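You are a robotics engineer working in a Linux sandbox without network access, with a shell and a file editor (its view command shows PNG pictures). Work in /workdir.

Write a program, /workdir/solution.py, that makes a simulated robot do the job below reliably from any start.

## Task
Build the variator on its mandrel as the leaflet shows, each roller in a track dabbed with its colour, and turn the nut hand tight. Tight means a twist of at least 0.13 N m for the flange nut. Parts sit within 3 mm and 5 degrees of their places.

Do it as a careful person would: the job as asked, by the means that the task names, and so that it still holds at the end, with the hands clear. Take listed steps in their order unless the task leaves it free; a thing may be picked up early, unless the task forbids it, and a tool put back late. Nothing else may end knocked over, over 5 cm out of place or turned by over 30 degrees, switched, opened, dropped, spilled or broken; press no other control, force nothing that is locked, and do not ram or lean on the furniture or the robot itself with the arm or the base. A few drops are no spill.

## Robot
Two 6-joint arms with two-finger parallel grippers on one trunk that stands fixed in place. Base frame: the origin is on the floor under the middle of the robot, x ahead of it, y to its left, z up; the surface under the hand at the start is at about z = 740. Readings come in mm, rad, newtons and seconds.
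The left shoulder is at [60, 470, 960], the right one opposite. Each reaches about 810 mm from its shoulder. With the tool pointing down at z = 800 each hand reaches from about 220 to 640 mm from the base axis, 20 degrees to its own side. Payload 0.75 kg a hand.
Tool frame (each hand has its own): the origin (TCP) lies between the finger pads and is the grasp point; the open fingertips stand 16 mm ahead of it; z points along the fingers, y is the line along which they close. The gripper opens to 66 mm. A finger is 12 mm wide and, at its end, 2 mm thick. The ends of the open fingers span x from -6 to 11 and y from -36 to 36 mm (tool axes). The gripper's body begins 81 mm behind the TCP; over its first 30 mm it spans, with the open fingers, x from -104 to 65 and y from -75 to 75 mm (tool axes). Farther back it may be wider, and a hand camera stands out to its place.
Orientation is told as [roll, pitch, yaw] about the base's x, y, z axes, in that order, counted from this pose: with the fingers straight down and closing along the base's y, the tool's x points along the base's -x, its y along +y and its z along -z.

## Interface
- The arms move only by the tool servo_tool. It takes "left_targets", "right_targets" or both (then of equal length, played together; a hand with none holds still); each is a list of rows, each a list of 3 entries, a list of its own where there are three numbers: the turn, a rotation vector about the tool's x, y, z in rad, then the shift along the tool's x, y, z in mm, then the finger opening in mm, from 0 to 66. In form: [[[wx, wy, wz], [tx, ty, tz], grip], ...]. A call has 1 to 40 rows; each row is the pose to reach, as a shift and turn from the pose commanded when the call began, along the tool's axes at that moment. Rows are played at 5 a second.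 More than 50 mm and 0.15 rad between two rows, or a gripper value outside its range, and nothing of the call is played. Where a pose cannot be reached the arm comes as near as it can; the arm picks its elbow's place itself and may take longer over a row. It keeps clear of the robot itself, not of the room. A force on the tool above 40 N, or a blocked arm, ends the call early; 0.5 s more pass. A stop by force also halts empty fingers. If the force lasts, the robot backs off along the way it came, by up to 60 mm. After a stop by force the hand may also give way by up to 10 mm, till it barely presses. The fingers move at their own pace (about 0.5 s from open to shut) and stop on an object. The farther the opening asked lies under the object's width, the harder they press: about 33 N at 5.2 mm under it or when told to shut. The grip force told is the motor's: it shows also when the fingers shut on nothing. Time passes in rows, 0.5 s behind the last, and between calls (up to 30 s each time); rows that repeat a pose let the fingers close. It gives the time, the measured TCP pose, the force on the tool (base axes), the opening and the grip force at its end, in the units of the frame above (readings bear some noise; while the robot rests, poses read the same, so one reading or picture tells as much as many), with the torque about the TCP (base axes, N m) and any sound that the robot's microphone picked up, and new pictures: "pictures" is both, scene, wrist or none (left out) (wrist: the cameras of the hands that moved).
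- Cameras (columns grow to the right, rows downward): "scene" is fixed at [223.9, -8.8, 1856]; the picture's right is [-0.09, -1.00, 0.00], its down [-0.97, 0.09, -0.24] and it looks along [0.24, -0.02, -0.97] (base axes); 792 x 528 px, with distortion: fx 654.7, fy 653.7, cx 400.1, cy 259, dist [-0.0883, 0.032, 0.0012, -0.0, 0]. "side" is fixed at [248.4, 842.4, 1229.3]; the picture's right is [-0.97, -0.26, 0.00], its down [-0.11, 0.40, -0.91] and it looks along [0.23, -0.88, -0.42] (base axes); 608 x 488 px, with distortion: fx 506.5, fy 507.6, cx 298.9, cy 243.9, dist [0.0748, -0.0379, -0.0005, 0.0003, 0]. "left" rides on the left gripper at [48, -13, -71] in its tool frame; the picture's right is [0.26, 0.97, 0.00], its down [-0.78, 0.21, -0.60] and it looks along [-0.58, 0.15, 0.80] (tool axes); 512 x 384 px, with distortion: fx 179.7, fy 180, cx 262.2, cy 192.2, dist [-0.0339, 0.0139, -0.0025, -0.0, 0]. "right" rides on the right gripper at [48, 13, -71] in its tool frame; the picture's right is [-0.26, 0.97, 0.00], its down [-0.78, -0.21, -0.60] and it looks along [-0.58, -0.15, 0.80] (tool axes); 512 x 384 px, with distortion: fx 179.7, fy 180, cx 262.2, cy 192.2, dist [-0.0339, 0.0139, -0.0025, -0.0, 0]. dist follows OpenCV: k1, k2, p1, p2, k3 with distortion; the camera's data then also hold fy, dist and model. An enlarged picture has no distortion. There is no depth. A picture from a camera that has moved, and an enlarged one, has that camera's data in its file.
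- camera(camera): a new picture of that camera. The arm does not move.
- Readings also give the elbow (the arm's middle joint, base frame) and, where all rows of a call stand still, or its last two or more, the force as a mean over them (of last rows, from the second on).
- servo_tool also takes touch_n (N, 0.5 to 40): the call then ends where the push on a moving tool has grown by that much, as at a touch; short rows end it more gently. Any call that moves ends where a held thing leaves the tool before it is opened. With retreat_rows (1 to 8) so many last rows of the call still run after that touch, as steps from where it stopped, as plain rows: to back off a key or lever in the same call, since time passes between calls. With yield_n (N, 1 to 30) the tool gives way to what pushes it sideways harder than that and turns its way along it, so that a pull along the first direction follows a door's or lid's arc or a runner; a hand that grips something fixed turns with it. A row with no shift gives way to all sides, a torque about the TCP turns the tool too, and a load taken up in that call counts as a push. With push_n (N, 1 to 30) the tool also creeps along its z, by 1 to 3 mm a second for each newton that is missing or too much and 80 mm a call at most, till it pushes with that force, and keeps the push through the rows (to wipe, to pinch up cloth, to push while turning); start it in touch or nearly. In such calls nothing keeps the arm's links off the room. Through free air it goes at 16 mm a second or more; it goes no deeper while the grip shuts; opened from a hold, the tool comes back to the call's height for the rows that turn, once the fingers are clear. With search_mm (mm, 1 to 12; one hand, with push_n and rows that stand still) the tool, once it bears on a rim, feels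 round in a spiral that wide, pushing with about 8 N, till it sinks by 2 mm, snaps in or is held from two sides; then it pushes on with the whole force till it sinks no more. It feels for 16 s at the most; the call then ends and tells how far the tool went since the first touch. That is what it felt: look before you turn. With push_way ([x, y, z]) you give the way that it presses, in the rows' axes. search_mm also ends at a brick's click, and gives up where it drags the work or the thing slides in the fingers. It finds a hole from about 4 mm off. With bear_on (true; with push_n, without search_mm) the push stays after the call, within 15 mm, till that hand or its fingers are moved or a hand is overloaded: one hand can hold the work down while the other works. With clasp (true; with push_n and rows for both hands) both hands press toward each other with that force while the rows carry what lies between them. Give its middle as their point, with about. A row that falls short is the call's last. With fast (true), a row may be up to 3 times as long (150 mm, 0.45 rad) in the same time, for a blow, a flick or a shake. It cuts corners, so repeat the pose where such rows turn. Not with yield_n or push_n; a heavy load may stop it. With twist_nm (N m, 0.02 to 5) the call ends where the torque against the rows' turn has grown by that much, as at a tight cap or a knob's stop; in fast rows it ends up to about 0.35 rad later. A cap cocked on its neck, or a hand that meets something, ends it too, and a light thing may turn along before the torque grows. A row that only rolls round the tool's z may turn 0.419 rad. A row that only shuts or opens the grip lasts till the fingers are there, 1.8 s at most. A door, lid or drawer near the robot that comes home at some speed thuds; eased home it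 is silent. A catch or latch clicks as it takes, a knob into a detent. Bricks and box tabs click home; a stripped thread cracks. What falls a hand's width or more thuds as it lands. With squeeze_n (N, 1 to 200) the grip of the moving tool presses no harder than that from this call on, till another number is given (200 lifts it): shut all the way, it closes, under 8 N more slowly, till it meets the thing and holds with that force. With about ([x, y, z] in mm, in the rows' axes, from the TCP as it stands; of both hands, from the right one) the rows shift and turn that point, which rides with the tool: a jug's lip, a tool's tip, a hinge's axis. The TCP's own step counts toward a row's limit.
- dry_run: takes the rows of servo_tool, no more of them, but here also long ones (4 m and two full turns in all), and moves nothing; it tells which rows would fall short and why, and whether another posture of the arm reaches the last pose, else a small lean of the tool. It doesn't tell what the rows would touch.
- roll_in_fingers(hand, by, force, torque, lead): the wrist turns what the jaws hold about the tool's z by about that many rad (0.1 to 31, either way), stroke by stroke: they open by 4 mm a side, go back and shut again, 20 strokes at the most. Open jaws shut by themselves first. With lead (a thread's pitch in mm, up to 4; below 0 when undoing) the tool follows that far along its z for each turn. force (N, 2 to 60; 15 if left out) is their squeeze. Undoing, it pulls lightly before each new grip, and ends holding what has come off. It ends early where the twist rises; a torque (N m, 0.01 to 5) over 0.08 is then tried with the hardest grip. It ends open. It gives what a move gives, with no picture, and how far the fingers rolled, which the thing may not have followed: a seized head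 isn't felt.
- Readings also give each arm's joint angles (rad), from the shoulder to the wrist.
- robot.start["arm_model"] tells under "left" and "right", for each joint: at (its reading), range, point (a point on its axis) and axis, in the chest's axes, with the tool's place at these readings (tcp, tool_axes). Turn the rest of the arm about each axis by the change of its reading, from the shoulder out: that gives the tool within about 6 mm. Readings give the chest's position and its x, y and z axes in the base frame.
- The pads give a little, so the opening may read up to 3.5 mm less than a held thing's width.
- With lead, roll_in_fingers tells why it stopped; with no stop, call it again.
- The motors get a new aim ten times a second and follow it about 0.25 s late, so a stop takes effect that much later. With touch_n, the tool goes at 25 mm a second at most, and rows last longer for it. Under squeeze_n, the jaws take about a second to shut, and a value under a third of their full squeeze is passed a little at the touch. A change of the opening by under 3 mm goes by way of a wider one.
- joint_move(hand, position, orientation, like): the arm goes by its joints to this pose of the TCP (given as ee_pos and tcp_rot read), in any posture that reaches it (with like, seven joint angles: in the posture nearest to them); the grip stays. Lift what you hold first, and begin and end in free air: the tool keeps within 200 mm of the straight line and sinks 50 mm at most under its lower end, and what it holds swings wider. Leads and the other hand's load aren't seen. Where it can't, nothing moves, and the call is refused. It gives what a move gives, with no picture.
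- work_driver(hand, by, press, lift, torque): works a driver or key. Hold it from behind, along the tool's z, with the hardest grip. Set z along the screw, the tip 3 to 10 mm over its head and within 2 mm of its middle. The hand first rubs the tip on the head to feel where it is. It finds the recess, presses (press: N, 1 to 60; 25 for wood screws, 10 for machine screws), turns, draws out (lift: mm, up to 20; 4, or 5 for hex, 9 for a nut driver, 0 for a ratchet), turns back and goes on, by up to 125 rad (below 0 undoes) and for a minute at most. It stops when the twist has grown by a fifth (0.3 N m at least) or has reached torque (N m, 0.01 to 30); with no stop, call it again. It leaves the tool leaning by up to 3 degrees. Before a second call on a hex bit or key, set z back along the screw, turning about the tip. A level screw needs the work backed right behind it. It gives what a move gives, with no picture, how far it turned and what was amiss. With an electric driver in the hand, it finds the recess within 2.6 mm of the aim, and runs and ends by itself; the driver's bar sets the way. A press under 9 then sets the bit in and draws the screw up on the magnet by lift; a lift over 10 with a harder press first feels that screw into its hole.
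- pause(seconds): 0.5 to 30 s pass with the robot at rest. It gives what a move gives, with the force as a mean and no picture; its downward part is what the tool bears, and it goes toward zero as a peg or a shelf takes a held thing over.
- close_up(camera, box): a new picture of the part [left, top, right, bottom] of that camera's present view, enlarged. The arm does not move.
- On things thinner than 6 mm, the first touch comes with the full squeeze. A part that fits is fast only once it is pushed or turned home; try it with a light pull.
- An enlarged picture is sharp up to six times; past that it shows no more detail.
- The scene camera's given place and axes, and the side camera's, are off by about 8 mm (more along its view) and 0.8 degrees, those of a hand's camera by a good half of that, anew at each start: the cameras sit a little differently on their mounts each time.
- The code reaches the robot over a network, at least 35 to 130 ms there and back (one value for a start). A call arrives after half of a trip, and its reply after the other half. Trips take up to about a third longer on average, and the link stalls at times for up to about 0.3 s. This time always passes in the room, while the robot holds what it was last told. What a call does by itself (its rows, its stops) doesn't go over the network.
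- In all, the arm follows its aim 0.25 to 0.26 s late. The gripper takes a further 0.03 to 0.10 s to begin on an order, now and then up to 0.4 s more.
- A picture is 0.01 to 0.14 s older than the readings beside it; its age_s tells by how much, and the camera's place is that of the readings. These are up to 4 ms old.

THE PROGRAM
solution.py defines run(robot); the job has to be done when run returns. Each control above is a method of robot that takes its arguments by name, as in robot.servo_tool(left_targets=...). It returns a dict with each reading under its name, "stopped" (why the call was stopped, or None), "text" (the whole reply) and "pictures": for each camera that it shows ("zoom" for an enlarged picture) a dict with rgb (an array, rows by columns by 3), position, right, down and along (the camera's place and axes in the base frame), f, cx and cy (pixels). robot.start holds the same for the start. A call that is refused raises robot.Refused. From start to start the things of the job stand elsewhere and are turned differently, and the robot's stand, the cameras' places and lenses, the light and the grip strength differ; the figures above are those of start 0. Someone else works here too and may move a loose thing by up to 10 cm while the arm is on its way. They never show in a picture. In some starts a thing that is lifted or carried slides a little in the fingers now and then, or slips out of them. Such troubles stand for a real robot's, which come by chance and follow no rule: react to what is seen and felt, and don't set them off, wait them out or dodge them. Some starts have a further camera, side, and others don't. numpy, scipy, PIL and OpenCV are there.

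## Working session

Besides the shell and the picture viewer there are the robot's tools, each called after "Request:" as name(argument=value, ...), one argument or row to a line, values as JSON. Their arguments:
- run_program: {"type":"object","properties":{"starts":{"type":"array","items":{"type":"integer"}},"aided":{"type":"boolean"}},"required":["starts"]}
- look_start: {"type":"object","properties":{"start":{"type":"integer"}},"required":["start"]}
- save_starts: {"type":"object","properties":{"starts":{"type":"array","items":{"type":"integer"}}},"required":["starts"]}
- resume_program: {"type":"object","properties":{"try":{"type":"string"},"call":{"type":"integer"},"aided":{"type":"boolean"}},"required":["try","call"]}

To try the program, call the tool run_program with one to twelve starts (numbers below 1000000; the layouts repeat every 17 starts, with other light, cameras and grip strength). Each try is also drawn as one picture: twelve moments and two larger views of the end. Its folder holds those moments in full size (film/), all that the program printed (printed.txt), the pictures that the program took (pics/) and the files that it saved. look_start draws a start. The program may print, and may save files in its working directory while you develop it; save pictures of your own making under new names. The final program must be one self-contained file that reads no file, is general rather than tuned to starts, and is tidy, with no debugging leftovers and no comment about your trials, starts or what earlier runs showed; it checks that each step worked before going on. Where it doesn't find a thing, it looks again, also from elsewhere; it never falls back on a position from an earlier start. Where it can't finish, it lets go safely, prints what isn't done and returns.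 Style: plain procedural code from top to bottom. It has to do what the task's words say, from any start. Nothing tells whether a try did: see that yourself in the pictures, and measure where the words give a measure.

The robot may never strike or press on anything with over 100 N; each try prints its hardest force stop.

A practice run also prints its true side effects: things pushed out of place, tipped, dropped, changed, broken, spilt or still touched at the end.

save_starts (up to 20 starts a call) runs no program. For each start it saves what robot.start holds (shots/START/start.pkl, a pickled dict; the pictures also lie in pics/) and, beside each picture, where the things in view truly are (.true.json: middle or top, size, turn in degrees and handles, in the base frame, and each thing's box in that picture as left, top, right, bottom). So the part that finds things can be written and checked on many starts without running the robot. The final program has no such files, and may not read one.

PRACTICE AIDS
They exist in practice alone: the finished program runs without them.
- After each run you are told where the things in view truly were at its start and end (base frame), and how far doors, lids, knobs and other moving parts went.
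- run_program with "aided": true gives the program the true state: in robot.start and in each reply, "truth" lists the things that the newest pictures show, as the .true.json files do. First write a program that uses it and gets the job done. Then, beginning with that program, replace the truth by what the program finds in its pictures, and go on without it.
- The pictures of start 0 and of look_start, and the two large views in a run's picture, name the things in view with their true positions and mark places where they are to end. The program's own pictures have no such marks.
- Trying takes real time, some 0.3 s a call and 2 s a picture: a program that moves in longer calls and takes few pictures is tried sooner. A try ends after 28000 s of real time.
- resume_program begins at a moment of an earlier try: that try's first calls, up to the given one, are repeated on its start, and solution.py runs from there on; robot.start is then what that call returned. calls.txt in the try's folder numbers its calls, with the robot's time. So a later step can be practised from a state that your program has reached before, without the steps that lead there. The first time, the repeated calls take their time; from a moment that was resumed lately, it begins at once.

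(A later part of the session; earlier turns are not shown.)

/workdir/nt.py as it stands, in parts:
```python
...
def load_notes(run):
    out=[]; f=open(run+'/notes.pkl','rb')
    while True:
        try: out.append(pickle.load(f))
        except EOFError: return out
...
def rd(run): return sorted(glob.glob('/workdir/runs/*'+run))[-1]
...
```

```bash
cd /workdir
cat sb.py | head -20; python3 sb.py 032 0 30 | cut -c1-150; tail -75 runs/032_start120/trace.txt | cut -c1-160
```

```text
import sys,glob,re
n=int(sys.argv[2]) if len(sys.argv)>2 else 4
most=int(sys.argv[3]) if len(sys.argv)>3 else 9
for d in sorted(glob.glob('/workdir/runs/'+sys.argv[1]+'*')):
    L=[re.sub(r'\s+',' ',l).strip()[:150] for l in open(d+'/trace.txt') if 'CHECKP' not in l]
    print('==',d.split('/')[-1],len(L), L[-1][:10]); last=-1; c=0
    for i,l in enumerate(L):
        if 'SETBACK' in l and c<most:
            c+=1
            for j in range(max(last+1,i-n),i+1): print('  ' if j<i else '>>',L[j])
            last=i
== 032_start119 951 934 1542 n
== 032_start120 64 171 260 SE
>> 98 155 SETBACK stopped in row 27 (left hand): the held thing left the tool; the commanded pose is now the measured one
>> 158 234 SETBACK the copper shim is not where it was
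>> 163 243 SETBACK no way to take the copper shim
>> 165 248 SETBACK no way to take the copper shim
>> 167 252 SETBACK no way to take the copper shim
>> 169 256 SETBACK no way to take the copper shim
>> 171 260 SETBACK no way to take the copper shim
== 032_start121 752 690 1131 n
== 032_start122 798 775 1268 n
>> 459 687 SETBACK stopped in row 13 (right hand): the held thing left the tool; the commanded pose is now the measured one
== 032_start123 901 888 1463 n
== 032_start124 811 764 1273 n
== 032_start126 1332 1563 1907 
>> 397 563 SETBACK stopped in row 4 (right hand): the force on the tool passed its limit at 40 N (the readings are from after the stop); the commanded
>> 400 566 SETBACK stopped in row 1 (right hand): the held thing left the tool; the commanded pose is now the measured one
>> 624 845 SETBACK the roller does not go down
>> 823 1076 SETBACK the roller does not go down
>> 1369 1685 SETBACK the roller does not go down
>> 1534 1862 SETBACK the hand met something on its way down
>> 1557 1892 SETBACK the hand met something on its way down
== 032_start128 1094 1162 1845 
>> 634 964 SETBACK the ramp plate is not in its seat
== 032_start129 836 838 1346 n
>> 114 176 SETBACK the boss is not where it was
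== 032_start130 925 871 1437 n
>> 400 611 SETBACK a part slipped in the fingers
>> 584 919 SETBACK the fingers did not close on the part
== 032_start131 741 712 1109 n
== 032_start133 1080 1172 1869 
  57    50 mandrel v39 0.77
  59    54 mandrel v40 0.69
  61    59 mandrel v41 0.8
  63    61 mandrel v42 0.8
  66    70 mandrel v43 0.21
  68    73 mandrel v44 0.62
  70    77 mandrel v45 0.69
  72    79 mandrel v46 0.7
  74    84 mandrel v47 0.72
  74    84 stand copper shim v 0.85
  74    84 stand red ring v 0.8
  74    84 stand starter gear v 0.33
  76    91 examine starter gear v48 [0.64]
  78    94 examine2 starter gear v49 [0.63 0.66]
  78    94 stand washer v 0.68
  78    94 stand roller v 0.7
  78    94 stand roller v 0.65
  78    94 stand roller v 0.57
  78    94 stand roller v 0.69
  78    94 stand roller v 0.72
  78    94 stand roller v 0.62
  78    94 map sliding pulley face v 0.77
  78    94 map ramp plate v 0.76
  78    94 map v 0
  80   110 examine nylon slider v50 [0.15 0.76 0.21]
  82   114 examine nylon slider v51 [0.21 0.74 0.27]
  84   117 examine nylon slider v52 [0.3  0.78 0.24]
  87   130 examine boss v53 [0.76 0.28]
  89   134 examine flange nut v54 [0.75]
  89   134 CHECKPOINT survey cpu 25.17
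  89   134 CHECKPOINT copper shim cpu 25.17
  89   134 MOVE copper shim left 13.95 1 45.
  91   141 loose copper shim v55 0.94
  91   141   moved [-1.25  1.37 -0.67  0.12 -0.04 -0.  ]
  94   145   settled [-0.4  -0.24  0.3 ] [ 3.  -0.7  3.3]
  95   147   closed 31.8 for 33.
  97   149 held copper shim v56 0.9
  97   149   slid [ 0.17  0.31 -1.02  0.74  0.19 -0.55] width 31.8
  97   149 CHECKPOINT copper shim cpu 25.45
  97   149 PUT copper shim left True 12.63 3 41.
  98   155 SETBACK stopped in row 27 (left hand): the held thing left the tool; the commanded pose is now the measured one
 101   160 CHECKPOINT copper shim cpu 25.57
 106   169   firm 0.12 [ 0.17 -0.38 -1.14 -0.43  0.45 -0.02] [[ 0.74  0.31 -0.6 ]
 [ 0.31 -0.74 -0.6 ]]
 106   169 seated copper shim v58 0.49
 106   169   off [  4.88 -17.93  63.92  -1.41  14.99   1.17]
 109   179   firm 0.09 [-0.34  0.26 -0.76  0.39  0.54 -0.02] [[ 0.46  0.65 -0.61]
 [ 0.74  0.31 -0.6 ]
 [ 0.31 -0.74 -0.6 ]]
 109   179 seated copper shim v59 0.24
 109   179   off [  1.94 -15.29  72.79 -17.33  -3.43   2.74]
 112   189 examine copper shim v60 [0.]
 153   219 map v 0
 156   230 examine copper shim v93 [0.77]
 156   230 CHECKPOINT copper shim cpu 30.03
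 156   230 MOVE copper shim left 17.64 1 45.
 158   234 loose copper shim v94 0.21
 158   234 SETBACK the copper shim is not where it was
 160   238 CHECKPOINT copper shim cpu 30.3
 163   243 examine copper shim v95 [0.77]
 163   243 CHECKPOINT copper shim cpu 30.51
 163   243 MOVE copper shim None inf 0 None
 163   243 SETBACK no way to take the copper shim
 165   248 CHECKPOINT copper shim cpu 31.82
 165   248 MOVE copper shim None inf 0 None
 165   248 SETBACK no way to take the copper shim
 167   252 CHECKPOINT copper shim cpu 33.1
 167   252 MOVE copper shim None inf 0 None
 167   252 SETBACK no way to take the copper shim
 169   256 CHECKPOINT copper shim cpu 34.44
 169   256 MOVE copper shim None inf 0 None
 169   256 SETBACK no way to take the copper shim
 171   260 CHECKPOINT copper shim cpu 35.77
 171   260 MOVE copper shim None inf 0 None
 171   260 SETBACK no way to take the copper shim
```

```bash
cd /workdir; python3 nt.py 032_start120 "" 3 500 "56,58,59,60,93,94,95"; python3 - <<'EOF'
from nt import *
for d in load_notes(rd('032_start120')):
    if d['n']>=93: print(d['n'],d['tag'],d['items'][0][1][:3,3],d['items'][0][1][:3,2], d['view']['T'][:3,3], d.get('X'))
EOF
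```

```text
7
93 examine copper shim [572.24 206.05 740.73] [-0.04  0.02  1.  ] [504.4  238.59 899.7 ] [566. 202. 749.]
94 loose copper shim [571.7  206.03 740.02] [-0.  0.  1.] [483.49 191.3  817.63] None
95 examine copper shim [572.62 205.74 740.01] [ 0. -0.  1.] [498.77 225.16 897.03] [572.2  206.07 749.  ]
```

View /workdir/pics/m.png

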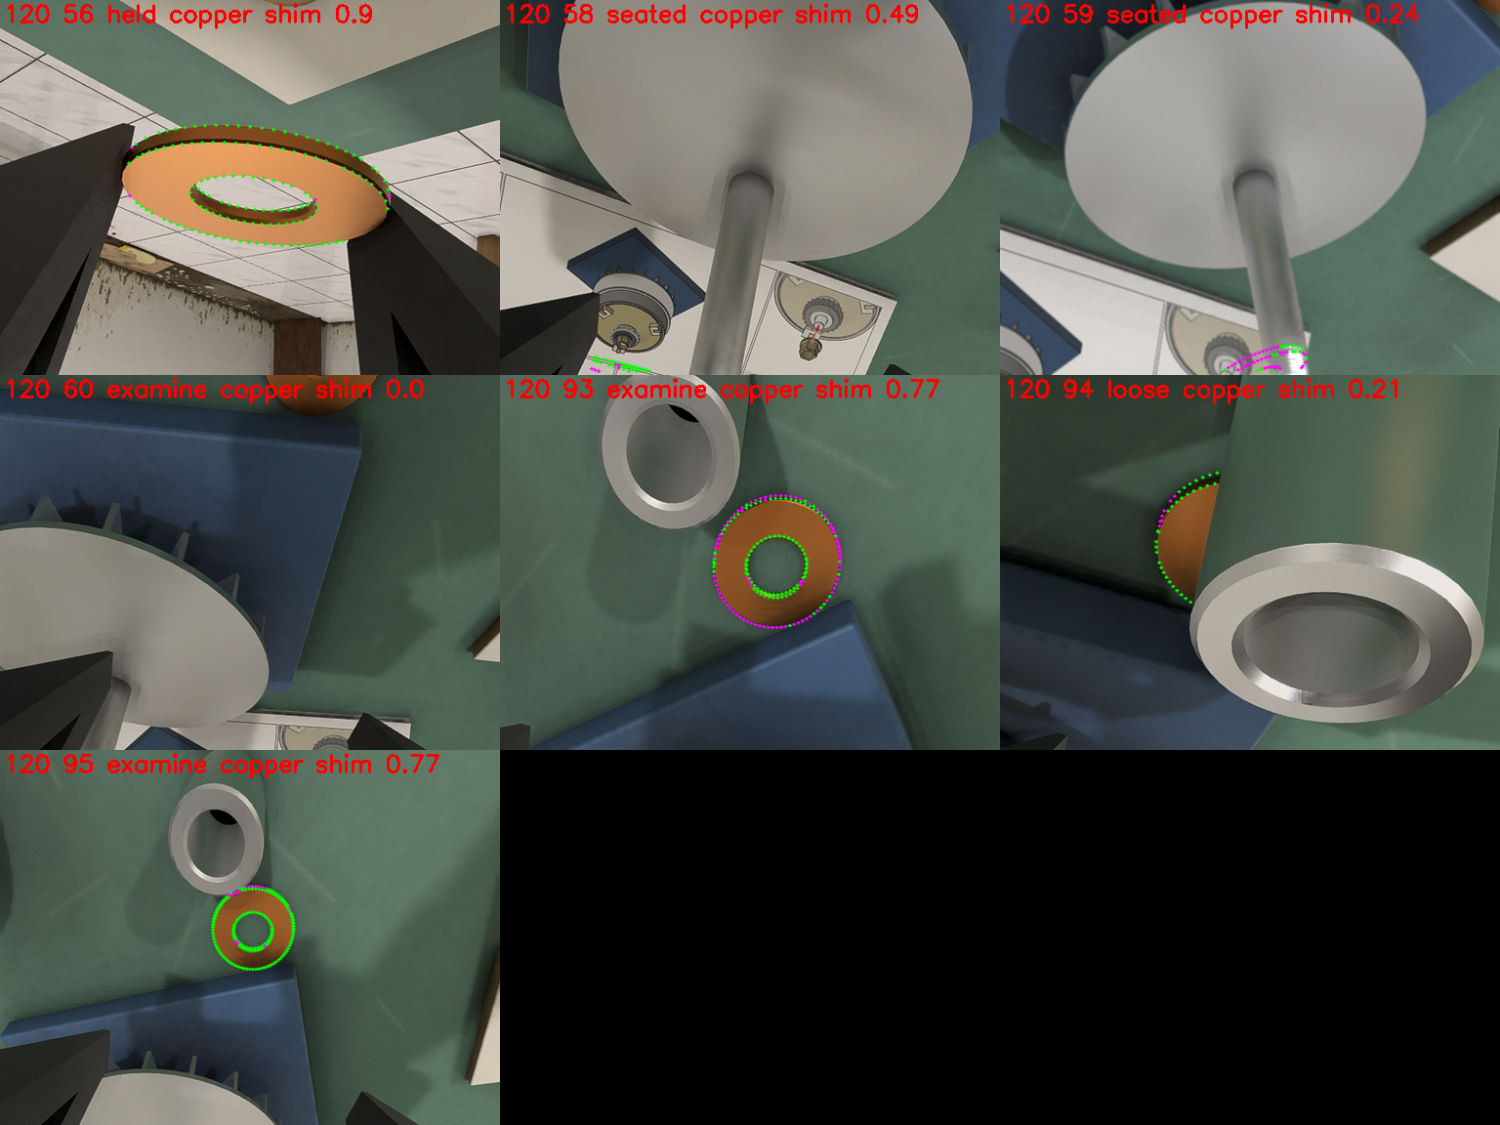

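```bash
cd /workdir; ls; wc -l dev/*
```

```text
boards.pkl
build.py
calls.pkl
cl.py
cs.py
dev
dev_bak_031
dev_bak_032
dev_bak_0500
dv.py
ed1.py
ed2.py
ed3.py
ed4.py
ed5.py
fing.pkl
fr.py
fr2.py
fr3.py
jl.py
lf.py
lg.py
meas.py
mem.log
mock.py
mont.py
nt.py
nt2.py
nz.py
old
p1.py
p2.py
pics
plot.py
pul.pkl
pul2.pkl
rs.py
runs
s1.py
s10.py
s11.py
s12.py
s13.py
s14.py
s15.py
s2.py
s3.py
s3a.py
s3b.py
s3c.py
s3d.py
s4.py
s5.py
s6.py
s7.py
s8.py
s9.py
sb.py
sc.py
shots
show_truth.py
solution.py
solution_031_final.py
st.py
start0
sub.py
t1.py
t10.py
t2.py
t3.py
t4.py
t5.py
t6.py
t7.py
t8.py
t9.py
tr.py
tt.py
tv.py
x1.py
x2.py
x3.py
x4.py
x5.py
xr.py
ys.py
    87 dev/a_base.py
    97 dev/b_shape.py
   193 dev/c_fit.py
    86 dev/d_arm.py
   112 dev/e_parts.py
   122 dev/e_world.py
   132 dev/f_calib.py
   184 dev/g_move.py
   135 dev/g_survey.py
   181 dev/h_find.py
   244 dev/h_plan.py
   408 dev/i_do.py
   205 dev/j_job.py
    20 dev/k_run.py
    76 dev/z_log.py
  2282 total
```

```bash
cd /workdir; cat dev/j_job.py dev/k_run.py
```

```text
# ---------------------------------------------------------------- turning the nut

PITCH, FLAT = 1.5, np.pi / 3
NUT_HOME, TWIST = 128.5, 0.2


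def see_nut(h):
    """Looks how the nut stands on the thread; gives its height on the mandrel."""
    nut = parts_of(NUT)[0]
    v = look(h, middle_of(nut), 24)
    starts = [shifted(nut["T"], z * UP) @ pose(R=rz(a)) for z in (0, 2.5) for a in np.radians([0, -15, 15, 30])]
    score, T = best_fit([v], nut["shape"], starts, others(nut, MANDREL), spread(0.5, 2, 3, 15), share=0.2)
    note("nut", v, [(nut["shape"], T)], score)  #D
    T = alike(NUT, T, nut["T"])
    say("  nut at", (inv(MANDREL["T"]) @ T)[:3, 3], "tilt", np.degrees(T[:2, 2]), "yaw", np.degrees(yaw_of(T)), "believed", np.degrees(yaw_of(nut["T"])))  #D
    if score < 0.4:
        raise Setback("the nut is not to be seen on the thread")
    nut["T"] = pose(np.append(MANDREL["T"][:2, 3], T[2, 3]), rz(yaw_of(T)))
    return T[2, 3] - MANDREL["T"][2, 3]


def swing(h, T, first, last, pace=1.0, **options):
    """Swings the tool along the thread from one angle to another, counted from the pose T."""
    angles = np.linspace(first, last, int(abs(last - first) / 0.135 / pace) + 2)[1:]
    poses = about_shaft(angles) @ shifted(T, (PITCH * angles / (2 * np.pi))[:, None] * UP)
    return follow(h, list(joints_for(h, poses)), pace=1, **options)


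def grasp_nut(h, T, pad, angle):
    """Closes the fingers on the nut's flats at the pose T, coming from where the last stroke has left them."""
    if angle < -0.5:
        go_on(swing(h, T, angle, -0.2))
        go_on(swing(h, T, -0.2, 0))
    for _ in range(3):
        miss = mismatch(here(h), T, pad)
        if np.hypot(*miss[:2]) > 2.2 or abs(miss[2]) > 2 or np.linalg.norm(miss[3:]) > 0.07:
            descend(h, T, pad, 1.6)
        set_fingers(h, 0)
        say("  closed", ARM[h]["width"], mismatch(here(h), T, pad)[:3])  #D
        if 14.5 < ARM[h]["width"] < 18.5:
            return
        set_fingers(h, 35)
        rise(h, 10)
    raise Setback("the fingers did not close on the nut")


def tighten():
    """Runs the nut down stroke by stroke. It is tight when it stands at the foot of the thread and withstands a twist in a further stroke."""
    nut = parts_of(NUT)[0]
    stroke = plan_stroke(nut, SPANNER_GRIPS, -3.3)
    h, grip, end = stroke["hand"], stroke["grip"], stroke["angle"]
    say("TIGHTEN", h, np.degrees(end), (nut["T"] @ grip["G"])[:3, 2])  #D
    ARM[h]["grip"] = 35
    top = nut["T"] @ grip["G"]
    travel(h, within_reach(h, shifted(top, 35 * UP)))
    see_work(h)
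    height, angle, stuck, withstood = see_nut(h), 0, False, 0
    for _ in range(60):
        top = shifted(top, apply(nut["T"] @ grip["G"], grip["pad"]) - apply(top, grip["pad"]))
        start = -((np.arctan2(top[1, 1], top[0, 1]) - yaw_of(nut["T"]) + 0.05) % FLAT) + 0.05
        grasp_nut(h, about_shaft(start) @ top, grip["pad"], angle - start)
        length = 0.45 if stuck else max(start - end, 0.45)
        if height < NUT_HOME + 2 and not 0.25 < length % FLAT < 0.8:
            # The nut looks the same after a sixth of a turn, so only such a stroke shows whether it has followed.
            length -= (length - 0.8) % FLAT
        before, yaw = here(h), yaw_of(nut["T"])
        reply = swing(h, before, 0, -length, 0.35 if stuck else 1, twist_nm=TWIST)
        turned = wrap(yaw_of(here(h) @ inv(before)) + 2.5) - 2.5
        say("  turned", np.degrees([start, turned]), reply["stopped"], reply[h + "_ft_force"], reply[h + "_wrist_torque"], ARM[h]["width"])  #D
        angle = start + turned
        nut["T"] = about_shaft(turned) @ shifted(nut["T"], PITCH * turned / (2 * np.pi) * UP)
        set_fingers(h, 35)
        height = see_nut(h)
        twisted = "torque" in (reply["stopped"] or "")
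        withstood = (withstood + 1 + 2 * twisted) * (stuck and abs(wrap(yaw_of(nut["T"]) - yaw, FLAT)) < 0.15)
        stuck = bool(reply["stopped"]) or abs(wrap(yaw_of(nut["T"]) - yaw - turned, FLAT)) > 0.17
        if withstood >= 3 and height < NUT_HOME + 2:
            W["tight"] = True
            return rise(h, 60)
        if withstood > 8:
            break
    raise Setback("the nut does not come tight")


# ---------------------------------------------------------------- setbacks

def get_clear():
    """Notes a part that has left the fingers, and draws the hands up."""
    for h in HANDS:
        arm, part = ARM[h], ARM[h]["held"]
        if is_parked(h) and not part:
            continue
        stay(h, 3)
        tips = apply(here(h), [3.7, 0, 15.2])
        on_work = MANDREL["T"] is not None and np.linalg.norm((tips - MANDREL["T"][:3, 3])[:2]) < 25 and tips[2] < TABLE + 138
        if part and arm["width"] < (part["width"] - 2 if on_work else 1.5):
            part.update(T=None, last=tips)
            arm["held"] = None
            set_fingers(h, part["width"] + 3)
        elif part:
            part["width"] = arm["width"]
        elif arm["grip"] == 0:
            set_fingers(h, arm["width"] + 6)
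        follow(h, plumb(h, here(h), np.clip(TABLE + 170 - tips[2], 20, 100))[1:], stride=15)


def find_work():
    """Finds the mandrel anew, near its last place."""
    m, earlier = MANDREL["shape"], []
    for _ in range(4):
        X = MANDREL["T"][:3, 3] + 45 * UP
        v = look(go_to_see(X, 270, earlier, 935), X, 190)
        loaded = [(p["shape"], inv(MANDREL["T"]) @ p["T"]) for p in PARTS if p["seated"]]
        found = search(v, m, [MANDREL["T"] @ pose(R=rz(a)) for a in np.radians(np.arange(-45, 46, 3))], 120, shrink=3)
        score, T = max((best_fit([v], m, [T], [(s, T @ on) for s, on in loaded], spread(5, 0.2, 0.03, 5), share=0.1)
                        for T in [MANDREL["T"]] + [T for _, T in found[:4]]), key=lambda r: r[0])
        note("find work", v, [(m, T)], score)  #D
        if score > 0.5:
            W["work in doubt"] = False
            return move_work(T)
    raise Setback("the mandrel was not found again")


def find_again(k):
    """Looks for the missing parts of a kind: where they were last, then over the whole table."""
    for part in parts_of(k):
        if part["T"] is None and part["goal"] is not None and np.linalg.norm((part["last"] - MANDREL["T"][:3, 3])[:2]) < 70:
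            see_seated(HANDS[int(is_parked("left"))], part, False)
        if part["T"] is None and part["last"] is not None:
            examine(np.append(part["last"][:2], TABLE + 9), 45, [k])
    if is_any(k, *missing_kinds()):
        views = overview()
        find_parts(views, map_of(views))
    if is_any(k, *missing_kinds()):
        raise Setback("the " + k["name"] + " was not found")


# ---------------------------------------------------------------- the job

PATIENCE = 3600
PATIENCE = 2400  #D


def advance(k):
    """Does the next thing that brings a part of this kind nearer to its seat."""
    if k is ROLLER and "dabs" not in parts_of(PULLEY)[0]:
        return read_dabs()
    for h in HANDS:
        part = ARM[h]["held"]
        if part:
            leg = dict(cost=np.inf) if "rough" in part["grip"] else plan(part, goals_for(part), (h, part["grip"]))
            say("PUT", k["name"], h, leg.get("home"), leg["cost"], leg.get("lift"), leg.get("release"))  #D
            if leg["cost"] == np.inf:
                put_down(h)
                return review()
            return fit_on(part, leg) if leg["home"] else put_aside(part, leg)
    if is_any(k, *missing_kinds()):
        return find_again(k)
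    move = next_move(k)
    say("MOVE", k["name"], move.get("hand"), move["cost"], len(move.get("legs", [])), move.get("opening"))  #D
    if move["cost"] == np.inf:
        raise Setback("no way to take the " + k["name"])
    return spin(move["turn"]) if "turn" in move else pick(move["part"], move)


def build():
    """Seats the parts in the leaflet's order and tightens the nut; after a setback it gets clear and tries anew."""
    setbacks = 0
    for _ in range(150):
        k = next((p["kind"] for p in PARTS if not p["seated"]), None)
        checkpoint(k["name"] if k else "tighten")  #D
        if W["time"] > PATIENCE and k:
            break
        try:
            if W.get("work in doubt"):
                find_work()
            elif k:
                advance(k)
            else:
                return tighten()
        except Setback as setback:
            say("SETBACK", setback)  #D
            setbacks += 1
            if setbacks > 6:  #D
                raise  #D
            if setbacks > 20:
                raise
            get_clear()
    raise Setback("the job takes too long")


def withdraw():
    """Puts down what is held and takes the hands away."""
    for _ in range(4):
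        try:
            for h in HANDS:
                if ARM[h]["held"]:
                    put_down(h)
            for h in HANDS:
                if not is_parked(h) and not ARM[h]["held"]:
                    carry(h, PARKED[h])
        except Setback:
            get_clear()


def run(robot):
    robot = Logged(robot)  #D
    W["robot"] = robot
    take_in(robot.start)
    for h in HANDS:
        picture = robot.start["pictures"][h]
        W["lens", h] = dict(f=picture["f"], c=np.array([picture["cx"], picture["cy"]]), size=np.array([512, 384]))
        note_mount(h, robot.start)
    try:
        survey()
        checkpoint("survey")  #D
        build()
    except (Setback, robot.Refused) as trouble:
        print("Stopped:", trouble)
        get_clear()
    withdraw()
    undone = [p["kind"]["name"] for p in PARTS if not p["seated"]] + ["tightening the nut"] * (not W.get("tight"))
    print("Not done: " + ", ".join(undone) if undone else "The variator is built and the nut is tight.")
```

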